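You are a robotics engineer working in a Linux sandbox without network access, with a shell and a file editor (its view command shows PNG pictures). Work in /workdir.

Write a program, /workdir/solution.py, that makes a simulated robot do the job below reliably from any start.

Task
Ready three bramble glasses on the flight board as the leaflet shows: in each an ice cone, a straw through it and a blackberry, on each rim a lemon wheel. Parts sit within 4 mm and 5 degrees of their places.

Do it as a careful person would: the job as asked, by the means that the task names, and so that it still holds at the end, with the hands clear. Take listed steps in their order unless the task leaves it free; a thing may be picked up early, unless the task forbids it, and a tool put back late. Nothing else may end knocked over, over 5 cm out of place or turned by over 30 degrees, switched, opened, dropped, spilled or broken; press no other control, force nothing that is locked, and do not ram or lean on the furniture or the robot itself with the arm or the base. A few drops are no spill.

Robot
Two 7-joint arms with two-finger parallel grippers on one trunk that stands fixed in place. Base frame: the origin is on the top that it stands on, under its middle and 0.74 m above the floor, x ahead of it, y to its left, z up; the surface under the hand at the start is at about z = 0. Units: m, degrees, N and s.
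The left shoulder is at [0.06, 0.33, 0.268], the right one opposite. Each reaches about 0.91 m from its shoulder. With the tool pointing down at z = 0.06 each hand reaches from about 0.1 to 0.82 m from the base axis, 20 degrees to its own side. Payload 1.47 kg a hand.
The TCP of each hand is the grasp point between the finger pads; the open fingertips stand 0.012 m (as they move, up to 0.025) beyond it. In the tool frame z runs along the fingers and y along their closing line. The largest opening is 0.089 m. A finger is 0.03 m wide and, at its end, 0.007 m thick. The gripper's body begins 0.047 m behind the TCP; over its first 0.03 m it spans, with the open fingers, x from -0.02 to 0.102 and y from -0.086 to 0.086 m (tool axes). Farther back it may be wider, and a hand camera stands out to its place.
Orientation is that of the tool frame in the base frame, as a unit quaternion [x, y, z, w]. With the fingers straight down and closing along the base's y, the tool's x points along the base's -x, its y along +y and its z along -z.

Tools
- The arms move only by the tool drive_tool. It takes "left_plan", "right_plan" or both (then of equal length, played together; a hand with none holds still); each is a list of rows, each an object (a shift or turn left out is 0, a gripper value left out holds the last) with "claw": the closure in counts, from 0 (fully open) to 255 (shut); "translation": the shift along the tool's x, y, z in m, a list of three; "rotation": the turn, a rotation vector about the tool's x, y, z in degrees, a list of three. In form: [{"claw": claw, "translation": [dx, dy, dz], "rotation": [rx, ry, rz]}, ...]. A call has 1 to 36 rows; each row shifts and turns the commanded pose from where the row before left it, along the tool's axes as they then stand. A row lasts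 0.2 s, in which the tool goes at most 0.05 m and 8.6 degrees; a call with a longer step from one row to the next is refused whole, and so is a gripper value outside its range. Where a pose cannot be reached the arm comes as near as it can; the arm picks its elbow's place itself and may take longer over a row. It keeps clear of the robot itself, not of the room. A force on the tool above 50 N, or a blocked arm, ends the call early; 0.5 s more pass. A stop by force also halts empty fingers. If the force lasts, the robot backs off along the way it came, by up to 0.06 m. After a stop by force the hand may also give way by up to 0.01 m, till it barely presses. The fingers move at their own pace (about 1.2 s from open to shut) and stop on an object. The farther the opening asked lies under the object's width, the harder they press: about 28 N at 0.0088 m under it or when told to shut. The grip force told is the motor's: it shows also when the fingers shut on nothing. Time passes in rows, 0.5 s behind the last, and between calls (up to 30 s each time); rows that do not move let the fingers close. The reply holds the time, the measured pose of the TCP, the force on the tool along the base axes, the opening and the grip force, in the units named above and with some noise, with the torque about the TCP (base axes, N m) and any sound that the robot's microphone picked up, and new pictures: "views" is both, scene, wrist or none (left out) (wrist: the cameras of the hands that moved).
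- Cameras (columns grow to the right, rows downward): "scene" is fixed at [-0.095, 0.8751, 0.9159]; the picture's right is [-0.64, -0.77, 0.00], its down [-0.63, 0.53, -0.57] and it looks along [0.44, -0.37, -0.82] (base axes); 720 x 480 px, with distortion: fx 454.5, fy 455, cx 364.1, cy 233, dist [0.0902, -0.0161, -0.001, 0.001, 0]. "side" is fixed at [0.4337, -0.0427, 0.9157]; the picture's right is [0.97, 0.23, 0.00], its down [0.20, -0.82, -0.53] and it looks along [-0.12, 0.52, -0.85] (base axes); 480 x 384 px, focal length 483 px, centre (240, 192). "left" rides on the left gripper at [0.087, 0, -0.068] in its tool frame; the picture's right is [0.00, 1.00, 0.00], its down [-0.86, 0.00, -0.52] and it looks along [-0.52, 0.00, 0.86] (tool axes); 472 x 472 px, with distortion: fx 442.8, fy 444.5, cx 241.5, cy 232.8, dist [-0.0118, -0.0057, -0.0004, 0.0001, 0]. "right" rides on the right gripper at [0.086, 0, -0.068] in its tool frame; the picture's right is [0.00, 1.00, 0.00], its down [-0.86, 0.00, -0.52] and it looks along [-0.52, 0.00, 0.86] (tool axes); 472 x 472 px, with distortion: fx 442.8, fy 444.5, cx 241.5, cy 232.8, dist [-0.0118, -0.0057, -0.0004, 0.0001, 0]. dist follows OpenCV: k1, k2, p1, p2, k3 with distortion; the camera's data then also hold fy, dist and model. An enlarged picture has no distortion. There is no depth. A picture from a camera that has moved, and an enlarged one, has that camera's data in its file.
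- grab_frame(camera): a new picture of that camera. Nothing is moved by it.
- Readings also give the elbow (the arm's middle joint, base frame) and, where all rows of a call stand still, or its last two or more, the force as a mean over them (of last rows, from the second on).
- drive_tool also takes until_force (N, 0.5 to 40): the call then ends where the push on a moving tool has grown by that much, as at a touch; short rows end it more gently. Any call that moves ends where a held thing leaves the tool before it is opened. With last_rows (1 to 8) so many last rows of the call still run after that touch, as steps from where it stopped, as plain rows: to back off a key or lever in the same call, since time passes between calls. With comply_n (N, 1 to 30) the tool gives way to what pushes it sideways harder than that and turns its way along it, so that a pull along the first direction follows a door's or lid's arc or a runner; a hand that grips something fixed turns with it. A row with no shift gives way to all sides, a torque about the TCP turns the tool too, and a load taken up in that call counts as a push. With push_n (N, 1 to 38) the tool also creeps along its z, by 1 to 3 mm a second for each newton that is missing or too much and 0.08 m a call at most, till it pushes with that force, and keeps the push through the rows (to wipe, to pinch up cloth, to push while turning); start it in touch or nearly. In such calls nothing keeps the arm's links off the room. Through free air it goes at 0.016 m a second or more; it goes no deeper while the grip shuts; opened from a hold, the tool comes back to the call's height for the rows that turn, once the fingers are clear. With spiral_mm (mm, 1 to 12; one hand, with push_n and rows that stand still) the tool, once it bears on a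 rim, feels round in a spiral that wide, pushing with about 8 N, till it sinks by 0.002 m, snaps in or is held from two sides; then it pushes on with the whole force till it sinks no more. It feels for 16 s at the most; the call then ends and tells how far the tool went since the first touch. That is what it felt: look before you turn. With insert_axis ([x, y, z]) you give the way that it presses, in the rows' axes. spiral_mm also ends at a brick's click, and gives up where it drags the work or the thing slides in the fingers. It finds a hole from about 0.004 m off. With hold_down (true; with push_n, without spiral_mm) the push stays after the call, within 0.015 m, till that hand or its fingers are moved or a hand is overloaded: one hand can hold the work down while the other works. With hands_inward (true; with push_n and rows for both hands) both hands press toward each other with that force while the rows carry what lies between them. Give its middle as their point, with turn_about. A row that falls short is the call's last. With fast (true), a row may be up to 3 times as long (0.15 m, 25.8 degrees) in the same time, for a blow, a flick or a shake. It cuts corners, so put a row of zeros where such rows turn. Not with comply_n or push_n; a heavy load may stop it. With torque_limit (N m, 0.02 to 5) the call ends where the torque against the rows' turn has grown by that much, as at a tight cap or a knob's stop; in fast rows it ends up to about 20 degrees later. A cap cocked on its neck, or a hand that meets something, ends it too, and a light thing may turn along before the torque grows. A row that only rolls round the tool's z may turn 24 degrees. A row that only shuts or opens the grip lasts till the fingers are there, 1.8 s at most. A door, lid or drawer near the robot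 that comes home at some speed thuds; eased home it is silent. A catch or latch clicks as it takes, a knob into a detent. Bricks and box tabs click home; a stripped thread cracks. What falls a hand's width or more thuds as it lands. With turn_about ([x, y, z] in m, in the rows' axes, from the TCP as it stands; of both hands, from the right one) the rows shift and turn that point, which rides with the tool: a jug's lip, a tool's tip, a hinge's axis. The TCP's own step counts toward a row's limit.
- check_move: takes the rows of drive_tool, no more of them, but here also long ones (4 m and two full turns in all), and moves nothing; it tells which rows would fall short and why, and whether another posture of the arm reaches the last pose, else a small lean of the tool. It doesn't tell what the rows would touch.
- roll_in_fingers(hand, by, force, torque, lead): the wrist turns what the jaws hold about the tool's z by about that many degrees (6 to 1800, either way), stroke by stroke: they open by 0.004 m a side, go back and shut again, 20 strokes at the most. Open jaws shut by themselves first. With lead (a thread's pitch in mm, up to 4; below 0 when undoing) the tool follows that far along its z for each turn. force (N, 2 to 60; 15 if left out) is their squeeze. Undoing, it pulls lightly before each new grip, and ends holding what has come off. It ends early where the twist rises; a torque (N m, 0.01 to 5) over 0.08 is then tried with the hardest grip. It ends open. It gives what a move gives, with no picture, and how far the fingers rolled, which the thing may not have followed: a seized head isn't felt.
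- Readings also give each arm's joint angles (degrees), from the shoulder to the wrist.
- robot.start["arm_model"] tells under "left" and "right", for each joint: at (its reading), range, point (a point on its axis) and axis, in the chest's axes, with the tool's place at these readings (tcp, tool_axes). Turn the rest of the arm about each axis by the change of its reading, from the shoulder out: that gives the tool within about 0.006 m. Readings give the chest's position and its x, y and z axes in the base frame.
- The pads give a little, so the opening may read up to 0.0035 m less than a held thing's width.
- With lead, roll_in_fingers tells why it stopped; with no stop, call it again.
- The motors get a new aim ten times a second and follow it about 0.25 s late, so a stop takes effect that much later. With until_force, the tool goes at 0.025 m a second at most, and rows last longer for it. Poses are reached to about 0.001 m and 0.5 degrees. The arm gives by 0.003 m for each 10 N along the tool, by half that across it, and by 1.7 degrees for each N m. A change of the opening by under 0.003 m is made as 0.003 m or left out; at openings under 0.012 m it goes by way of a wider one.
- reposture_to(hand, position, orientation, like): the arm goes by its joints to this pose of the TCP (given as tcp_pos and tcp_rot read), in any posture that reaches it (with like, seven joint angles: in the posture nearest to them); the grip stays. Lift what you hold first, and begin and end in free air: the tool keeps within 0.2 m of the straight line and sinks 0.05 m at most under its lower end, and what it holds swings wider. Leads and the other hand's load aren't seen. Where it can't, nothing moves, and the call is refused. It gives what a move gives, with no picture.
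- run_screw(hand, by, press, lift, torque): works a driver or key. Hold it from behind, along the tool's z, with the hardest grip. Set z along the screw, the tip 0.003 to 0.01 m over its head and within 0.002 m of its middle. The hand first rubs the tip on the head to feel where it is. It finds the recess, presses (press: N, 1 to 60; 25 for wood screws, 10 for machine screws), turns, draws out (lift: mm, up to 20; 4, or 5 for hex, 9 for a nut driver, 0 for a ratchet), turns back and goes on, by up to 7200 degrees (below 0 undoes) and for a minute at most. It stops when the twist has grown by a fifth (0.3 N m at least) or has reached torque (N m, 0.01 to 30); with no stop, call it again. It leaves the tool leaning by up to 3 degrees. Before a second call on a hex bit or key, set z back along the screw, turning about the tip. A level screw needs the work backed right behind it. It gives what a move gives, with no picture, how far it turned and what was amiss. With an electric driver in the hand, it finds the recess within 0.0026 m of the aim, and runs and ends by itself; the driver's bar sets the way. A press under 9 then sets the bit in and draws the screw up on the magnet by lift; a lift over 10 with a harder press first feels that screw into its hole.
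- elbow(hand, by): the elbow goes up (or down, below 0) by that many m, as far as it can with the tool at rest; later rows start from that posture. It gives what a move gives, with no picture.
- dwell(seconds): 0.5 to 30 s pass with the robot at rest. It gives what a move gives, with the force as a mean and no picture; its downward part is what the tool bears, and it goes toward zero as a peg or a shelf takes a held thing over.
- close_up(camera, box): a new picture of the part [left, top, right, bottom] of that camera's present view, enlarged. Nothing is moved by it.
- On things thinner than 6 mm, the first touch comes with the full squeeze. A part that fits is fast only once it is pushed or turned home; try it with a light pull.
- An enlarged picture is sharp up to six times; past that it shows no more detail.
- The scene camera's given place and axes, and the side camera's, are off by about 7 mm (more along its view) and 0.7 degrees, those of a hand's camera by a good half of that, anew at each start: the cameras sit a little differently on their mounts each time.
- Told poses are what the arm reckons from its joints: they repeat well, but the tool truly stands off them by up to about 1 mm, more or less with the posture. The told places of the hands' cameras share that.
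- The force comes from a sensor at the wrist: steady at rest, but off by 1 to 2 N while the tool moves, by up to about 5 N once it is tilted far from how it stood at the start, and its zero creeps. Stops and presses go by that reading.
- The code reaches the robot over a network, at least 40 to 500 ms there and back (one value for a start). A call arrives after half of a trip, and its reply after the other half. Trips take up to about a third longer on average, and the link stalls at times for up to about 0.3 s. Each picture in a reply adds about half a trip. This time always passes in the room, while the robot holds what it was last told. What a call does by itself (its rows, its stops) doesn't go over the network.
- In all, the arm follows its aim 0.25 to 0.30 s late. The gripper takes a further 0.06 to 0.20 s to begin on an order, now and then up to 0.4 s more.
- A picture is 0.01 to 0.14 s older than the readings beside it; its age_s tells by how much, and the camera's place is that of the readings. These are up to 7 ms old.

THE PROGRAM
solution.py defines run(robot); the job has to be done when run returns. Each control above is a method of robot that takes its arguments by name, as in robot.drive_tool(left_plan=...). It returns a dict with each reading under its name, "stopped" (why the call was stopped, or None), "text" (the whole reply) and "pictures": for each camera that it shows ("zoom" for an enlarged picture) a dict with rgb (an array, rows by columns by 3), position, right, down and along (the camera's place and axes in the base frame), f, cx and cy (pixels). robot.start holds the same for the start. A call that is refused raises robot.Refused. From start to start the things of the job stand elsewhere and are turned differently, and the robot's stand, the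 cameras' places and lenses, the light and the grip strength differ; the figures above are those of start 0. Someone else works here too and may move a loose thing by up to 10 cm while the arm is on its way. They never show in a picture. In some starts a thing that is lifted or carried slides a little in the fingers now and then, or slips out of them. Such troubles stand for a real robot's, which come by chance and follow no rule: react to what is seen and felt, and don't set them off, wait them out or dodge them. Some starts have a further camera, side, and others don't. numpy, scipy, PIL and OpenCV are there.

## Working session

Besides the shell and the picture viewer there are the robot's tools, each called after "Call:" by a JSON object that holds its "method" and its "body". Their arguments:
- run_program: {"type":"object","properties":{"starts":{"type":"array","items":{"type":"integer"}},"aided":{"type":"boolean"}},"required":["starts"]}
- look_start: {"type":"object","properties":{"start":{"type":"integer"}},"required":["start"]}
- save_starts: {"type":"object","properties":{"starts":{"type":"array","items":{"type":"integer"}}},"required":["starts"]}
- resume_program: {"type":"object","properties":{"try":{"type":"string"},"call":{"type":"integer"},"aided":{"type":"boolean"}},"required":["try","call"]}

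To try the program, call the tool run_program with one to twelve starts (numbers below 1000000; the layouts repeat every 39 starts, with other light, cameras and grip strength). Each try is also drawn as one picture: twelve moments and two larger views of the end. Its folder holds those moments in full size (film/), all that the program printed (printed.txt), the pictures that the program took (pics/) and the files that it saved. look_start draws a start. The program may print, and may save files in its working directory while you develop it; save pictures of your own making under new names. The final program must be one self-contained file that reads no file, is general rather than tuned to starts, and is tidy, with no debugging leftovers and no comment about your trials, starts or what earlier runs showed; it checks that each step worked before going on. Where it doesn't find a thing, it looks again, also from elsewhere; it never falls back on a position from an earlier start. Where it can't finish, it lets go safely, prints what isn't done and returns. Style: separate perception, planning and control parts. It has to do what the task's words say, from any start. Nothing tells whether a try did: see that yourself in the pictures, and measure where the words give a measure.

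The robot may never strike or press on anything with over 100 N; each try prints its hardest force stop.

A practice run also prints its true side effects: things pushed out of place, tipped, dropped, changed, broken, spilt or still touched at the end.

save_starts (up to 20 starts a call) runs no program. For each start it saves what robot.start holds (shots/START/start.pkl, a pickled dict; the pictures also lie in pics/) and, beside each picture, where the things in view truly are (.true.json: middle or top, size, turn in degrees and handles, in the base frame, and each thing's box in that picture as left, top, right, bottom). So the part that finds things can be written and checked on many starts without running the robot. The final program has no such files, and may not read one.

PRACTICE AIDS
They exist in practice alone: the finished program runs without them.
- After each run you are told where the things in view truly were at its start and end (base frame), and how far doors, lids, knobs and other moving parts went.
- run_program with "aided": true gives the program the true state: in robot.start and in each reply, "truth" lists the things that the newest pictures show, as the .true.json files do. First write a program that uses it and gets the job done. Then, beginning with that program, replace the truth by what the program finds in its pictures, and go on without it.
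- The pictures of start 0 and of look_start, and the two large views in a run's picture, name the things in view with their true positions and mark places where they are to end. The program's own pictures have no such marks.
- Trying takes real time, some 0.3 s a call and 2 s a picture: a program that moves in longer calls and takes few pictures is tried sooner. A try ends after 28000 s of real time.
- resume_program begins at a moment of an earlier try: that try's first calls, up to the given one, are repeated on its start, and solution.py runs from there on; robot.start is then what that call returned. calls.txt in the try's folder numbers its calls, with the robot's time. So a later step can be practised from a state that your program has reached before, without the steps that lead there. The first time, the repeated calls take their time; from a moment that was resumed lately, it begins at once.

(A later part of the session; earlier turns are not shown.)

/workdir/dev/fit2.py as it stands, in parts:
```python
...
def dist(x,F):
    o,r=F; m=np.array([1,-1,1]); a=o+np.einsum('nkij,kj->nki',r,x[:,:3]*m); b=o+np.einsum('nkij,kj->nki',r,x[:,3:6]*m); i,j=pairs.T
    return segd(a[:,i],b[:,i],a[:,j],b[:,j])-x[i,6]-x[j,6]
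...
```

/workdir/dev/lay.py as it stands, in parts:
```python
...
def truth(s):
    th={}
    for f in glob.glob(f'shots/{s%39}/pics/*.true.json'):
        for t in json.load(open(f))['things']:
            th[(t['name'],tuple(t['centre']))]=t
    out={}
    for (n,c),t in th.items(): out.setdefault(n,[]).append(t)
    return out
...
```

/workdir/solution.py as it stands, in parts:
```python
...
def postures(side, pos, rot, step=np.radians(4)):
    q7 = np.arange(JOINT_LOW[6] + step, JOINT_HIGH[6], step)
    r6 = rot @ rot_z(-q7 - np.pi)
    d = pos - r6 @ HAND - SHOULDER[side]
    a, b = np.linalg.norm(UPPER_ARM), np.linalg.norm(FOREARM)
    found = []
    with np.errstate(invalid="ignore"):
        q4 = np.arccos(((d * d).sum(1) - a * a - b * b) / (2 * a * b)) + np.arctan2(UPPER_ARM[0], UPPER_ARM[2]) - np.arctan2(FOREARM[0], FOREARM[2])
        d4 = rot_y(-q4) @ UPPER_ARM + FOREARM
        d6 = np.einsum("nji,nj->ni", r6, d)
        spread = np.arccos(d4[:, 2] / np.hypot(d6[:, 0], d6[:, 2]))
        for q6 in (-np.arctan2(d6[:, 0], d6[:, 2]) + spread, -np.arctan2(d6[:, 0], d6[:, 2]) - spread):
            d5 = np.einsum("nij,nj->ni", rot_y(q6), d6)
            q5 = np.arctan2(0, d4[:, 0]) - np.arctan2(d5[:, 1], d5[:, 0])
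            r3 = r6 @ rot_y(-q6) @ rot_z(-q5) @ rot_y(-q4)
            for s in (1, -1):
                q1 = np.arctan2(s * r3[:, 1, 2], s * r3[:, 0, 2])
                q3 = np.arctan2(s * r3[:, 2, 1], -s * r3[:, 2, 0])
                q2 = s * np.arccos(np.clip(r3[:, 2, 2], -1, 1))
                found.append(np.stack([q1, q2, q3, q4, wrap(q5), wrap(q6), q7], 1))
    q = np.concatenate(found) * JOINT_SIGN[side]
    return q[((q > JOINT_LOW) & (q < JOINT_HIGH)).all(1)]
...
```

```bash
cd /workdir; cat > parts/00_head.py <<'E'
"""Readies three bramble glasses on the flight board, in the order that the leaflet shows.

Parts of this file: measures, geometry, perception, planning, control, and the job itself.
Lengths are in m, angles in rad unless a name says otherwise; places are in the base frame.
"""
from dataclasses import dataclass, field

import cv2
import numpy as np
from scipy import ndimage
from scipy.optimize import least_squares
from scipy.spatial.transform import Rotation

# ======================================================================================
# Measures of the parts, and their places according to the leaflet
# ======================================================================================

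BOARD_LENGTH, BOARD_WIDTH, BOARD_TOP = 0.33, 0.11, 0.018
SEAT_PITCH, SEAT_RADIUS, SEAT_FLOOR = 0.11, 0.0372, 0.014
GLASS_HEIGHT, GLASS_RADIUS, RIM_RADIUS, GLASS_FLOOR = 0.096, 0.041, 0.0396, 0.014
CONE_HEIGHT, CONE_FOOT_RADIUS, CONE_TOP_RADIUS, FUNNEL_RADIUS = 0.1, 0.028, 0.0108, 0.0062
STRAW_LENGTH, STRAW_RADIUS = 0.16, 0.003
WHEEL_RADIUS, WHEEL_THICKNESS, SLOT_END = 0.021, 0.007, 0.002
BERRY_AXES = np.array([0.011, 0.0095, 0.009])

CONE_TOP_ON_TRAY, STRAW_TOP_IN_BLOCK, WHEEL_ON_RAIL, BERRY_IN_DISH = 0.104, 0.168, 0.032, 0.013

WHEEL_BEARING = np.radians(34.4)    # from the board's long axis, about the glass's axis
BERRY_BEARING = np.radians(241.5)
BERRY_OFFSET = 0.027                # from the glass's axis

E
cat > parts/10_geometry.py <<'E'
# ======================================================================================
# Geometry
# ======================================================================================

UP = np.array([0.0, 0.0, 1.0])


def plane_rotation(angle, i, j):
    angle = np.asarray(angle, float)
    m = np.zeros(angle.shape + (3, 3))
    m[..., 3 - i - j, 3 - i - j] = 1
    m[..., i, i] = m[..., j, j] = np.cos(angle)
    m[..., j, i] = np.sin(angle)
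    m[..., i, j] = -np.sin(angle)
    return m


def rot_y(angle):
    return plane_rotation(angle, 2, 0)


def rot_z(angle):
    return plane_rotation(angle, 0, 1)


def rotvec_of(matrix):
    return Rotation.from_matrix(matrix).as_rotvec()


def matrix_of(rotvec):
    return Rotation.from_rotvec(rotvec).as_matrix()


def wrap(angle, period=2 * np.pi):
    return (angle + period / 2) % period - period / 2


def unit(v):
    return v / np.linalg.norm(v, axis=-1, keepdims=True)


def heading(angle):
    """The level unit vector(s) at this bearing."""
    return np.stack([np.cos(angle), np.sin(angle), np.zeros_like(angle, float)], -1)


def bearing(v):
    return np.arctan2(v[..., 1], v[..., 0])


def at_height(point, z):
    return np.array([point[0], point[1], z])


def level_distance(a, b):
    return float(np.hypot(a[0] - b[0], a[1] - b[1]))


def tool_axes(camera_bearing, lean=0.0):
    """Fingers down, the camera toward `camera_bearing`, the wrist leaning that way by `lean`."""
    return rot_z(camera_bearing) @ rot_y(lean) @ np.diag([1.0, -1.0, -1.0])


E
cat > parts/30_planning.py <<'E'
# ======================================================================================
# Planning: the arm's kinematics, its clearance, postures and routes
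# ======================================================================================

SHOULDER = {"left": np.array([0.06, 0.33, 0.268]), "right": np.array([0.06, -0.33, 0.268])}
MIRROR = {"left": np.array([1.0, -1.0, 1.0]), "right": np.ones(3)}
JOINT_SIGN = {"left": np.array([-1.0, 1, -1, 1, -1, 1, -1]), "right": np.ones(7)}
JOINT_LOW = np.radians([-175, -116, -175, 30, -175, -95, -175])
JOINT_HIGH = np.radians([175, 118, 175, 181, 175, 178, 175])
UPPER_ARM = np.array([0.0525, 0.0, 0.293])
FOREARM = np.array([-0.0775, 0.0, 0.3425])
WRIST_TO_TCP = np.array([-0.076, 0.0, 0.247])
CAMERA_IN_TOOL = np.array([0.087, 0.0, -0.068])
CAMERA_SLANT = np.radians(31.1)
FULL_OPENING = 0.0888
COLUMN_RADIUS, COLUMN_TOP = 0.066, 0.31

# Balls that cover the right arm's links: link, centre in the link's frame, radius.
ARM_BALLS = np.array([
    [1, 0, .066, 0, .055], [1, 0, .066, .06, .055], [1, 0, .062, .12, .055], [1, 0, 0, .16, .05],
    [2, 0, 0, .22, .052], [2, .0525, .01, .293, .056],
    [3, 0, -.072, 0, .05], [3, -.035, -.072, .045, .048], [3, -.07, -.066, .09, .048],
    [3, -.0775, 0, .1, .047], [3, -.0775, 0, .145, .045], [3, -.0775, 0, .19, .044],
    [4, 0, -.025, -.12, .037], [4, 0, -.055, -.08, .035], [4, 0, -.06, -.04, .035], [4, 0, -.06, 0, .038],
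    [5, 0, 0, 0, .042], [5, -.076, 0, -.02, .044], [5, -.076, 0, .025, .042], [5, -.076, 0, .07, .042]])
ARM_LINKS = ARM_BALLS[:, 0].astype(int)
MAST_BALLS = np.array([[0.05, 0, 0.06, 0.04], [0, 0, 0.04, 0.055], [-0.12, 0, 0.78, 0.12]]
                      + [[-0.2 * z + 0.01, 0, z, 0.04] for z in np.arange(0.1, 0.72, 0.05)])


def fingertip_reach(opening):
    """How far the fingertips stand beyond the TCP at this opening."""
    swing = (opening / 2 - 0.0095) / 0.055
    return 0.025 - 0.055 * (1 - np.sqrt(1 - swing ** 2))


def hand_balls(opening):
    """Balls (x, y, z, radius in the tool frame) that cover the hand at this opening."""
    half, tip, share = opening / 2, fingertip_reach(opening), opening / FULL_OPENING
    joint = np.array([0, half + 0.012, tip - 0.048])
    knuckle = np.array([0, 0.048 + 0.032 * share, -0.039 - 0.031 * share ** 1.3])
    finger = ([[x, half + 0.0035, tip - 0.005, 0.005] for x in (-0.011, 0, 0.011)]
              + [[x, half + 0.006, tip - d, 0.008] for x in (-0.008, 0.008) for d in (0.018, 0.032)]
              + [[*joint, 0.014], [*(joint + knuckle) / 2, 0.011], [*knuckle, 0.011]]
              + [[x, 0.042, -0.058, 0.012] for x in (-0.009, 0.017)]
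              + [[0.004, 0.026, -0.072, 0.026], [0, 0.02, -0.105, 0.034], [0, 0.012, -0.14, 0.038]])
    middle = [[0.004, 0, -0.071, 0.025], [-0.043, 0, -0.092, 0.021], [-0.043, 0, -0.11, 0.021],
              [0.091, 0, -0.083, 0.02], [0.05, 0, -0.115, 0.011], [0.068, 0, -0.104, 0.011]]
    return np.vstack([finger, np.array(finger) * [1, -1, 1, 1], middle])


def link_frames(side, q):
    """Origins (..., 7, 3) and axes (..., 7, 3, 3) of the links; the last is the tool."""
    q = np.asarray(q) * JOINT_SIGN[side]
    axes, r = [], np.eye(3)
    for k in range(7):
        r = r @ (rot_y(q[..., k]) if k % 2 else rot_z(q[..., k] + np.pi * (k == 6)))
        axes.append(r)
    shoulder = np.broadcast_to(SHOULDER[side], q.shape[:-1] + (3,))
    elbow = shoulder + axes[2] @ UPPER_ARM
    wrist = elbow + axes[3] @ FOREARM
    tcp = wrist + axes[5] @ WRIST_TO_TCP
    return np.stack([shoulder] * 3 + [elbow, wrist, wrist, tcp], -2), np.stack(axes, -3)


def postures(side, pos, rot):
    """Joint angles (n, 7) that put the tool at this pose, one set for each few degrees of wrist roll."""
    q7 = np.radians(np.arange(-168.0, 169.0, 4.0))
    r6 = rot @ rot_z(-q7 - np.pi)
    reach = pos - r6 @ WRIST_TO_TCP - SHOULDER[side]
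    a, b = np.linalg.norm(UPPER_ARM), np.linalg.norm(FOREARM)
    found = []
    with np.errstate(invalid="ignore"):
        q4 = (np.arccos(((reach ** 2).sum(1) - a * a - b * b) / (2 * a * b))
              + np.arctan2(UPPER_ARM[0], UPPER_ARM[2]) - np.arctan2(FOREARM[0], FOREARM[2]))
        d4 = rot_y(-q4) @ UPPER_ARM + FOREARM
        d6 = np.einsum("nji,nj->ni", r6, reach)
        spread = np.arccos(d4[:, 2] / np.hypot(d6[:, 0], d6[:, 2]))
        for q6 in -np.arctan2(d6[:, 0], d6[:, 2]) + np.array([spread, -spread]):
            d5 = np.einsum("nij,nj->ni", rot_y(q6), d6)
            q5 = np.arctan2(0, d4[:, 0]) - bearing(d5)
            r3 = r6 @ rot_y(-q6) @ rot_z(-q5) @ rot_y(-q4)
            for s in (1, -1):
                q1 = np.arctan2(s * r3[:, 1, 2], s * r3[:, 0, 2])
                q2 = s * np.arccos(np.clip(r3[:, 2, 2], -1, 1))
                q3 = np.arctan2(s * r3[:, 2, 1], -s * r3[:, 2, 0])
                found.append(np.stack([q1, q2, q3, q4, wrap(q5), wrap(q6), q7], 1))
    q = np.concatenate(found) * JOINT_SIGN[side]
    return q[joint_margin(q) > 0]


def joint_margin(q):
    return np.minimum(q - JOINT_LOW, JOINT_HIGH - q).min(-1)


def follow(side, q, pos, rot, steps):
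    """Postures (steps, n, 7) that the arm's own control takes along straight lines to the poses."""
    origins, axes = link_frames(side, q)
    start, turn = origins[:, 6], rotvec_of(rot @ axes[:, 6].swapaxes(1, 2))
    first, path = axes[:, 6], []
    for share in np.arange(1, steps + 1) / steps:
        for _ in range(2):
            origins, axes = link_frames(side, q)
            joint_axes = np.stack([axes[:, k, :, 2 - k % 2] for k in range(7)], 1) * JOINT_SIGN[side][:, None]
            jacobian = np.concatenate([np.cross(joint_axes, origins[:, 6:] - origins), joint_axes], 2)
            error = np.hstack([start + share * (pos - start) - origins[:, 6],
                               rotvec_of(matrix_of(share * turn) @ first @ axes[:, 6].swapaxes(1, 2))])
            normal = jacobian.swapaxes(1, 2) @ jacobian + 1e-6 * np.eye(6)
            q = q + (jacobian @ np.linalg.solve(normal, error[..., None]))[..., 0]
        path.append(q)
    return np.array(path)


def arm_balls(side, q, hand):
    """Centres (n, k, 3) and radii (k) of the balls of the arm and of `hand` in postures q (n, 7)."""
    origins, axes = link_frames(side, q)
    links = origins[:, ARM_LINKS] + np.einsum("nkij,kj->nki", axes[:, ARM_LINKS], ARM_BALLS[:, 1:4] * MIRROR[side])
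    tool = origins[:, 6:] + hand[:, :3] @ axes[:, 6].swapaxes(1, 2)
    return np.concatenate([links, tool], 1), np.r_[ARM_BALLS[:, 4], hand[:, 3]]


def ball_gaps(centres, radii, others, other_radii):
    """The least gap (n) between two sets of balls."""
    square = ((centres ** 2).sum(-1)[..., None] + (others ** 2).sum(-1)[..., None, :]
              - 2 * centres @ others.swapaxes(-1, -2))
    return (np.sqrt(np.maximum(square, 0)) - radii[:, None] - other_radii).min((-1, -2))


def post_gaps(centres, radii, posts):
    """The least gap (n) between balls and upright cylinders (x, y, radius, top) that stand on the table."""
    out = np.hypot(centres[..., 0, None] - posts[:, 0], centres[..., 1, None] - posts[:, 1]) - posts[:, 2]
    over = centres[..., 2, None] - posts[:, 3]
    gap = np.hypot(np.maximum(out, 0), np.maximum(over, 0)) + np.minimum(np.maximum(out, over), 0)
    return (gap.min(-1) - radii).min(-1)


@dataclass
class Space:
    """What one arm has to keep clear of."""
    side: str
    room: "Room"
    posts: np.ndarray       # the job's things, as upright cylinders
    other_arm: np.ndarray   # balls

    def room_gap(self, centres, radii):
        gap = self.room.gap(centres, radii)
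        return np.minimum(gap, post_gaps(centres, radii, self.posts)) if len(self.posts) else gap

    def hand_gap(self, pos, rot, hand):
        """Clearance (n) of the hand alone at tool poses (n, 3), (n, 3, 3)."""
        centres = pos[:, None] + hand[:, :3] @ rot.swapaxes(1, 2)
        return np.minimum(self.room_gap(centres, hand[:, 3]), self.column_gap(centres, hand[:, 3]))

    def column_gap(self, centres, radii):
        return post_gaps(centres, radii, np.array([[*s[:2], COLUMN_RADIUS, COLUMN_TOP] for s in SHOULDER.values()]))

    def gap(self, q, hand, links_only=False):
        """Clearance (n) of the whole arm in postures (n, 7); `links_only` leaves out hand against room."""
        centres, radii = arm_balls(self.side, q, hand)
        link = np.r_[ARM_LINKS, np.full(len(hand), 6)]
        fixed = np.vstack([MAST_BALLS, self.other_arm])

        def pick(mask):
            return centres[:, mask], radii[mask]

        links, outer = pick(link < 6), pick(link >= 3)
        gaps = [self.room_gap(*links) - 0.012, self.column_gap(*outer) + 0.004,
                ball_gaps(*pick(link >= 2), fixed[:, :3], fixed[:, 3]) - 0.01,
                ball_gaps(*pick(link >= 4), *pick(link <= 2)) + 0.002,
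                ball_gaps(*pick(link == 6), *pick(link == 3)),
                joint_margin(q) * 0.15 - 0.006]
        if not links_only:
            gaps.append(self.room_gap(*pick(link == 6)))
        return np.min(gaps, 0)


@dataclass
class Stand:
    """A way to work at one place: the tool's axes and its places from above down to the work."""
    rot: np.ndarray
    path: list
    cost: float = 0.0
    posture: np.ndarray = None  # at the path's first place
    note: object = None


def tightness(gap):
    """The cost of a clearance."""
    return np.where(gap > 0, 4 * np.exp(-np.maximum(gap, 0) / 0.008), np.inf)


def awkwardness(side, q, now):
    """The cost of postures: far from the present one, or far from elbow up."""
    elbow = link_frames(side, q)[0][:, 3]
    return (0.12 * np.abs(q - now).max(1) + 0.04 * np.abs(q - now).sum(1) + 0.1 * q[:, 2] ** 2
            + 0.05 * q[:, 4] ** 2 + 3 * np.maximum(0.45 - elbow[:, 2], 0) + 0.4 * np.maximum(q[:, 6] ** 2 - 6, 0))


def best_stands(space, stands, hand, now, count=4):
    """The stands that the arm can take, each with its best posture and cost, the cheapest first."""
    side, seeds, owner = space.side, [], []
    for k, stand in enumerate(stands):
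        places = np.concatenate([np.linspace(a, b, 5) for a, b in zip(stand.path, stand.path[1:] or stand.path)])
        stand.cost += float(tightness(space.hand_gap(places, np.array([stand.rot]), hand).min()))
        q = postures(side, stand.path[-1], stand.rot) if np.isfinite(stand.cost) else []
        if len(q):
            seeds.append(q)
            owner += [k] * len(q)
    if not seeds:
        return []
    q, owner = np.concatenate(seeds), np.array(owner)
    base = np.array([s.cost for s in stands])
    order = np.argsort(base[owner] + awkwardness(side, q, now))
    kept, costs = [], []
    for chunk in np.array_split(order, len(order) // 400 + 1):
        gap = space.gap(q[chunk], hand, links_only=True)
        kept += list(chunk[gap > 0])
        costs += list((base[owner[chunk]] + awkwardness(side, q[chunk], now) + tightness(gap))[gap > 0])
        if np.sum(np.array(costs) < base[owner[chunk[-1]]] + awkwardness(side, q[chunk[-1:]], now)[0] + 0.3) > 120:
            break
    if not kept:
        return []
    kept = np.array(kept)[np.argsort(costs)[:160]]
    q, owner = q[kept], owner[kept]
    gap = space.gap(q, hand, links_only=True)
    rot = np.array([stands[k].rot for k in owner])
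    for i in range(len(stands[0].path) - 2, -1, -1):
        place = np.array([stands[k].path[i] for k in owner])
        path = follow(side, q, place, rot, 6)
        for through in path[1::2]:
            gap = np.minimum(gap, space.gap(through, hand, links_only=True))
        jump = np.abs(np.diff(np.concatenate([q[None], path]), axis=0)).max((0, 2))
        q = path[-1]
        gap[(jump > 0.35) | (np.linalg.norm(link_frames(side, q)[0][:, 6] - place, axis=1) > 0.001)] = -1
    cost = base[owner] + awkwardness(side, q, now) + tightness(gap)
    chosen = {}
    for i in np.argsort(cost):
        if np.isfinite(cost[i]) and owner[i] not in chosen and len(chosen) < count:
            stand = stands[owner[i]]
            chosen[owner[i]] = Stand(stand.rot, stand.path, float(cost[i]), q[i], stand.note)
    return list(chosen.values())


def plan_route(space, start, goal, hand):
    """Postures to pass through from start to goal (the last one), straight in the joints; None if none is found."""
    ends = np.array([start, goal])
    end_gaps = space.gap(ends, hand)

    def clear(a, b, margin):
        q = np.linspace(a, b, int(np.abs(b - a).max() / 0.04) + 2)
        to_ends = np.abs(q[:, None] - ends).max(2)
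        need = np.minimum(margin, (end_gaps - 0.003 + 0.02 * to_ends).min(1))
        coarse = slice(None, None, 5)
        return (space.gap(q[coarse], hand) > need[coarse]).all() and (space.gap(q, hand) > need).all()

    def shortened(route, margin):
        out, i = [], 0
        while i < len(route) - 1:
            i = next(j for j in range(len(route) - 1, i, -1) if j == i + 1 or clear(route[i], route[j], margin))
            out.append(route[i])
        return out

    rng = np.random.default_rng(0)
    origins, axes = link_frames(space.side, ends)
    raised = [follow(space.side, ends, origins[:, 6] + rise * UP, axes[:, 6], 6)[-1] for rise in (0.06, 0.14)]
    for margin in (0.025, 0.012):
        for via in [[]] + [[r[0]] for r in raised] + [[r[1]] for r in raised] + [list(r) for r in raised]:
            route = [start] + via + [goal]
            if all(clear(a, b, margin) for a, b in zip(route, route[1:])):
                return route[1:]
        trees = [[(start, None)], [(goal, None)]]
        for attempt in range(300):
            spread = 0.25 + attempt / 250
            samples = start + rng.uniform(-0.1, 1.1, (24, 1)) * (goal - start) + rng.normal(0, spread, (24, 7))
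            samples = samples[(space.gap(samples, hand) > margin + 0.005)
                              & (link_frames(space.side, samples)[1][:, 6, 2, 2] < -0.6)]
            if not len(samples):
                continue
            joined = []
            for tree in trees:
                near = np.argsort([np.linalg.norm(node - samples[0]) for node, _ in tree])[:2]
                parent = next((i for i in near if clear(tree[i][0], samples[0], margin)), None)
                if parent is not None:
                    tree.append((samples[0], parent))
                    joined.append(tree)
            if len(joined) == 2:
                halves = []
                for tree in trees:
                    half, i = [], len(tree) - 1
                    while i is not None:
                        half.append(tree[i][0])
                        i = tree[i][1]
                    halves.append(half)
                return shortened(halves[0][::-1] + halves[1][1:], margin)
    return None


def hops(side, start, goal):
    """A straight joint move cut into pieces over which the tool keeps near a straight line."""
    for count in range(1, 9):
        q = np.linspace(start, goal, 8 * count + 1)
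        tcp = link_frames(side, q)[0][:, 6]
        pieces = [tcp[8 * k:8 * k + 9] for k in range(count)]
        if all(np.linalg.norm(p - np.linspace(p[0], p[-1], 9), axis=1).max() < 0.09
               and p[:, 2].min() > min(p[0, 2], p[-1, 2]) - 0.025 for p in pieces):
            break
    return list(q[8::8])


E
cat > parts/21_room.py <<'E'
class Room:
    """The free part of the table, as far as it was seen: the side wall, the easels, the back wall."""
    EASEL_SLOPE, EASEL_TOP, CLUTTER_TOP = 0.57, 0.3, 0.19
    YS = np.arange(-1.0, 1.3, 0.01)

    def __init__(self):
        self.wall_y = 0.48
        self.back_x = 0.66
        self.free_x = np.full(len(self.YS), 0.47)   # for each y, how far ahead the table is bare
        self.clutter_y = 2.0                        # to the right of this, unknown things may stand

    def gap(self, centres, radii):
        """The least gap (n) between balls (n, k, 3) and the room."""
        x, y, z = centres[..., 0], centres[..., 1], centres[..., 2]
        column = np.clip(np.round((y - self.YS[0]) / 0.01).astype(int), 0, len(self.YS) - 1)
        free_x = ndimage.minimum_filter1d(self.free_x, 7)[column]
        easel = np.maximum((free_x + self.EASEL_SLOPE * z - x) / np.hypot(1, self.EASEL_SLOPE), z - self.EASEL_TOP)
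        clutter = np.maximum(y - self.clutter_y, z - self.CLUTTER_TOP)
        gap = np.min([self.wall_y - y, self.back_x - x, easel, clutter, z + 0.02], 0)
        return (gap - radii).min(-1)


E
cat > dev/build.py <<'E'
import glob,sys
src=''.join(open(f).read() for f in sorted(glob.glob('/workdir/parts/*.py')))
open('/workdir/dev/sol.py','w').write(src)
extra=''.join('\n'+open(f).read() for f in sys.argv[1:])
open('/workdir/solution.py','w').write(src.rstrip('\n')+'\n'+extra)
E
python3 dev/build.py; cat > dev/feas.py <<'E'
import sys,time; sys.path.insert(0,'dev')
from sol import *; from lay import truth; import pickle
np.set_printoptions(precision=2,suppress=True,linewidth=170)
def room_of(T):
    r=Room(); cy=np.mean([t['centre'][1] for t in T['ice cone']]); r.wall_y=cy+.715
    fx=max(max(t['centre'][0] for t in T['lemon wheel']),max(t['centre'][0] for t in T['garnish blackberry']))+.055
    r.back_x=fx+.19; r.free_x[:]=r.back_x; r.free_x[(r.YS>cy+.04)&(r.YS<cy+.48)]=fx; r.free_x[r.YS<cy-.2]=fx
    r.clutter_y=min(t['centre'][1] for t in T['purple straw'])-.06
    return r
now=np.radians([0,-23,0,128,0,75,0.])
def best(side,room,posts,tip,opening,bearings,leans,rise):
    sp=Space(side,room,np.array(posts).reshape(-1,4),np.zeros((0,4))); out=[]
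    for l in leans:
        st=[]
        for b in bearings:
            R=tool_axes(b,np.radians(l)); low=tip-R[:,2]*(fingertip_reach(opening)-0.008)
            st.append(Stand(R,[low+UP*.03+UP*(rise-.03),low],note=b))
            if l: st.append(Stand(R,[low-R[:,2]*rise,low],note=b,cost=.2))
        r=best_stands(sp,st,hand_balls(opening),now)
        out.append(r[0].cost if r else np.inf)
    return np.array(out)
if __name__=='__main__':
  B=np.radians(np.arange(0,360,15.))
  for s in map(int,sys.argv[1:]):
    T=truth(s); room=room_of(T); t0=time.time()
    b=T['flight board'][0]; seats=[np.array(b['centre'])+i*.11*heading(np.radians(b['yaw'])) for i in (-1,0,1)]
    dl=lambda p: level_distance(p,SHOULDER['left'])
    g=min((t['centre'] for t in T['serving glass']),key=dl); c=min((t['centre'] for t in T['ice cone']),key=dl); se=min(seats,key=dl)
    L=(0,15,30,45)
    print(s,'glass %.2f'%dl(g),best('left',room,[],at_height(g,.088),.0888,B,L,.1),'seat %.2f'%dl(se),best('left',room,[],at_height(se,.102),.0888,B,L,.1),'cone %.2f'%dl(c),best('left',room,[],at_height(c,.09),.05,B,L,.12))
    print('     wheel',[min(best('left',room,[],at_height(se+.04*heading(a),.12),.02,[a,a+np.pi],(0,),.1)).round(1).item() for a in np.radians(b['yaw'])+WHEEL_BEARING+np.array([0,np.pi])],
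      'berry',[best('left',room,[],at_height(se+.027*heading(a),.115),.03,[a,a+np.pi],(0,20),.1).round(1) for a in np.radians(b['yaw'])+BERRY_BEARING+np.array([0,np.pi])],round(time.time()-t0,1))
E
python3 dev/feas.py 35 10 11 3 38 21 7 4 6 34 26 22 19
```

```text
35 glass 0.11 [ inf 2.97 0.6  4.05] seat 0.16 [1.16 0.56 0.11 0.11] cone 0.43 [0.18 0.19 0.23 0.25]
     wheel [1.1, 2.4] berry [array([3.3, 0.4]), array([1.2, 0.1])] 1.0
10 glass 0.13 [3.96 2.13 0.58 0.29] seat 0.33 [0.17 0.12 0.14 0.16] cone 0.59 [0.25 0.3  0.33 0.35]
     wheel [0.2, 0.2] berry [array([0.2, 0.1]), array([0.2, 0.2])] 1.0
11 glass 0.13 [3.3  2.   0.53 0.23] seat 0.32 [0.13 0.1  0.11 0.16] cone 0.58 [0.24 0.29 0.32 0.34]
     wheel [0.2, 0.1] berry [array([0.1, 0.3]), array([0.1, 0.1])] 0.9
3 glass 0.14 [1.53 1.21 0.29 0.27] seat 0.21 [0.99 0.12 0.06 0.12] cone 0.40 [0.16 0.17 0.21 0.23]
     wheel [0.9, 0.3] berry [array([0.3, 0.1]), array([1.1, 0.1])] 1.0
38 glass 0.13 [1.7  1.27 0.28 0.31] seat 0.25 [0.3  0.08 0.08 0.1 ] cone 0.45 [0.19 0.21 0.23 0.25]
     wheel [0.4, 0.2] berry [array([0.1, 0.1]), array([0.4, 0.1])] 1.0
21 glass 0.13 [2.61 1.83 0.34 0.2 ] seat 0.27 [0.2  0.13 0.14 0.13] cone 0.58 [0.25 0.29 0.32 0.34]
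     wheel [0.2, 0.3] berry [array([0.2, 0.1]), array([0.2, 0.1])] 1.0
7 glass 0.48 [0.17 0.19 0.23 0.27] seat 0.18 [1.01 0.34 0.16 0.14] cone 0.14 [1.39 0.99 0.13 0.1 ]
     wheel [0.9, 1.1] berry [array([1. , 0.3]), array([1.1, 0.7])] 1.0
4 glass 0.50 [0.18 0.2  0.26 0.3 ] seat 0.16 [1.13 0.63 0.25 0.21] cone 0.19 [1.06 0.2  0.09 0.14]
     wheel [3.3, 0.9] berry [array([1.1, 0.3]), array([inf, 0.5])] 0.8
6 glass 0.49 [0.24 0.26 0.28 0.29] seat 0.16 [1.09 0.53 0.24 0.2 ] cone 0.18 [1.06 0.28 0.08 0.1 ]
     wheel [0.8, inf] berry [array([3.1, 0.5]), array([1.1, 0.3])] 0.8
34 glass 0.27 [0.57 0.31 0.21 0.23] seat 0.17 [1.28 0.89 0.33 0.3 ] cone 0.51 [0.28 0.31 0.3  0.31]
     wheel [1.5, 1.2] berry [array([1.8, 6.5]), array([2.2, 1.2])] 0.9
26 glass 0.17 [3.36 1.13 0.23 0.13] seat 0.17 [1.29 0.4  0.17 0.16] cone 0.58 [0.24 0.29 0.32 0.34]
     wheel [2.8, 0.7] berry [array([1.1, 0.2]), array([1.8, 0.5])] 1.1
22 glass 0.15 [3.09 3.07 1.5  0.37] seat 0.15 [1.35 0.63 0.2  0.17] cone 0.54 [0.23 0.27 0.3  0.32]
     wheel [6.6, 0.9] berry [array([1.5, 0.2]), array([2.2, 0.8])] 0.9
19 glass 0.49 [0.2  0.22 0.25 0.28] seat 0.24 [0.34 0.17 0.15 0.17] cone 0.16 [1.11 0.45 0.09 0.1 ]
     wheel [0.4, 0.2] berry [array([0.2, 0.1]), array([0.4, 0.2])] 0.9
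```

```bash
cd /workdir && ls -la . parts dev && cat parts/00_head.py parts/10_geometry.py parts/21_room.py
```

```text
.:
total 52
drwxr-xr-x  8 agent agent  4096 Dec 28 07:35 .
drwxr-xr-x 22 root  root   4096 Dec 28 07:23 ..
drwxr-xr-x  2 agent agent  4096 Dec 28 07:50 dev
drwxr-xr-x  2 agent agent  4096 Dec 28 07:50 parts
drwxr-xr-x  2 agent agent  4096 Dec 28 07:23 pics
drwxr-xr-x  9 agent agent  4096 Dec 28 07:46 runs
drwxr-xr-x 41 agent agent  4096 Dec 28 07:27 shots
-rw-r--r--  1 agent agent 19304 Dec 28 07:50 solution.py
drwxr-xr-x  3 agent agent  4096 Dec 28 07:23 start0

dev:
total 3180
drwxr-xr-x 2 agent agent    4096 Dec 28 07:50 .
drwxr-xr-x 8 agent agent    4096 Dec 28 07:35 ..
-rw-r--r-- 1 agent agent    1771 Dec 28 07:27 base.py
-rw-r--r-- 1 agent agent     262 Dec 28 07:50 build.py
-rw-r--r-- 1 agent agent    1051 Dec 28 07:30 cam.py
-rw-r--r-- 1 agent agent    1987 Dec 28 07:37 carve.py
-rw-r--r-- 1 agent agent    2230 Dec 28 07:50 feas.py
-rw-r--r-- 1 agent agent    2605 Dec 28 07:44 fit2.py
-rw-r--r-- 1 agent agent    1371 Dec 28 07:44 fitself.py
-rw-r--r-- 1 agent agent    2923 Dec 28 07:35 kin.py
-rw-r--r-- 1 agent agent     880 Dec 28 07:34 kin0.py
-rw-r--r-- 1 agent agent    1827 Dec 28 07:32 lay.py
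-rw-r--r-- 1 agent agent  760148 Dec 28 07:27 m_a.jpg
-rw-r--r-- 1 agent agent  749802 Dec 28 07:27 m_b.jpg
-rw-r--r-- 1 agent agent    2547 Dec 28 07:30 meas.py
-rw-r--r-- 1 agent agent     659 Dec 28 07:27 mont.py
-rw-r--r-- 1 agent agent    1672 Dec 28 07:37 ov.py
-rw-r--r-- 1 agent agent    1153 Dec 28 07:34 room.py
-rw-r--r-- 1 agent agent   88280 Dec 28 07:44 selfdata.pkl
-rw-r--r-- 1 agent agent   19306 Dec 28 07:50 sol.py
-rw-r--r-- 1 agent agent     695 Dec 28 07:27 summ.py
-rw-r--r-- 1 agent agent    1607 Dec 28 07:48 t.py
-rw-r--r-- 1 agent agent 1057566 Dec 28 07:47 v.jpg
-rw-r--r-- 1 agent agent  493154 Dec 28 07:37 v.png

parts:
total 36
drwxr-xr-x 2 agent agent  4096 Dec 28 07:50 .
drwxr-xr-x 8 agent agent  4096 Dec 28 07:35 ..
-rw-r--r-- 1 agent agent  1429 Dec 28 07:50 00_head.py
-rw-r--r-- 1 agent agent  1525 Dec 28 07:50 10_geometry.py
-rw-r--r-- 1 agent agent  1132 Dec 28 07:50 21_room.py
-rw-r--r-- 1 agent agent 15220 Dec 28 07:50 30_planning.py
"""Readies three bramble glasses on the flight board, in the order that the leaflet shows.

Parts of this file: measures, geometry, perception, planning, control, and the job itself.
Lengths are in m, angles in rad unless a name says otherwise; places are in the base frame.
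"""
from dataclasses import dataclass, field

import cv2
import numpy as np
from scipy import ndimage
from scipy.optimize import least_squares
from scipy.spatial.transform import Rotation

# ======================================================================================
# Measures of the parts, and their places according to the leaflet
# ======================================================================================

BOARD_LENGTH, BOARD_WIDTH, BOARD_TOP = 0.33, 0.11, 0.018
SEAT_PITCH, SEAT_RADIUS, SEAT_FLOOR = 0.11, 0.0372, 0.014
GLASS_HEIGHT, GLASS_RADIUS, RIM_RADIUS, GLASS_FLOOR = 0.096, 0.041, 0.0396, 0.014
CONE_HEIGHT, CONE_FOOT_RADIUS, CONE_TOP_RADIUS, FUNNEL_RADIUS = 0.1, 0.028, 0.0108, 0.0062
STRAW_LENGTH, STRAW_RADIUS = 0.16, 0.003
WHEEL_RADIUS, WHEEL_THICKNESS, SLOT_END = 0.021, 0.007, 0.002
BERRY_AXES = np.array([0.011, 0.0095, 0.009])

CONE_TOP_ON_TRAY, STRAW_TOP_IN_BLOCK, WHEEL_ON_RAIL, BERRY_IN_DISH = 0.104, 0.168, 0.032, 0.013

WHEEL_BEARING = np.radians(34.4)    # from the board's long axis, about the glass's axis
BERRY_BEARING = np.radians(241.5)
BERRY_OFFSET = 0.027                # from the glass's axis

# ======================================================================================
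# Geometry
# ======================================================================================

UP = np.array([0.0, 0.0, 1.0])


def plane_rotation(angle, i, j):
    angle = np.asarray(angle, float)
    m = np.zeros(angle.shape + (3, 3))
    m[..., 3 - i - j, 3 - i - j] = 1
    m[..., i, i] = m[..., j, j] = np.cos(angle)
    m[..., j, i] = np.sin(angle)
    m[..., i, j] = -np.sin(angle)
    return m


def rot_y(angle):
    return plane_rotation(angle, 2, 0)


def rot_z(angle):
    return plane_rotation(angle, 0, 1)


def rotvec_of(matrix):
    return Rotation.from_matrix(matrix).as_rotvec()


def matrix_of(rotvec):
    return Rotation.from_rotvec(rotvec).as_matrix()


def wrap(angle, period=2 * np.pi):
    return (angle + period / 2) % period - period / 2


def unit(v):
    return v / np.linalg.norm(v, axis=-1, keepdims=True)


def heading(angle):
    """The level unit vector(s) at this bearing."""
    return np.stack([np.cos(angle), np.sin(angle), np.zeros_like(angle, float)], -1)


def bearing(v):
    return np.arctan2(v[..., 1], v[..., 0])


def at_height(point, z):
    return np.array([point[0], point[1], z])


def level_distance(a, b):
    return float(np.hypot(a[0] - b[0], a[1] - b[1]))


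def tool_axes(camera_bearing, lean=0.0):
    """Fingers down, the camera toward `camera_bearing`, the wrist leaning that way by `lean`."""
    return rot_z(camera_bearing) @ rot_y(lean) @ np.diag([1.0, -1.0, -1.0])


class Room:
    """The free part of the table, as far as it was seen: the side wall, the easels, the back wall."""
    EASEL_SLOPE, EASEL_TOP, CLUTTER_TOP = 0.57, 0.3, 0.19
    YS = np.arange(-1.0, 1.3, 0.01)

    def __init__(self):
        self.wall_y = 0.48
        self.back_x = 0.66
        self.free_x = np.full(len(self.YS), 0.47)   # for each y, how far ahead the table is bare
        self.clutter_y = 2.0                        # to the right of this, unknown things may stand

    def gap(self, centres, radii):
        """The least gap (n) between balls (n, k, 3) and the room."""
        x, y, z = centres[..., 0], centres[..., 1], centres[..., 2]
        column = np.clip(np.round((y - self.YS[0]) / 0.01).astype(int), 0, len(self.YS) - 1)
        free_x = ndimage.minimum_filter1d(self.free_x, 7)[column]
        easel = np.maximum((free_x + self.EASEL_SLOPE * z - x) / np.hypot(1, self.EASEL_SLOPE), z - self.EASEL_TOP)
        clutter = np.maximum(y - self.clutter_y, z - self.CLUTTER_TOP)
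        gap = np.min([self.wall_y - y, self.back_x - x, easel, clutter, z + 0.02], 0)
        return (gap - radii).min(-1)
```

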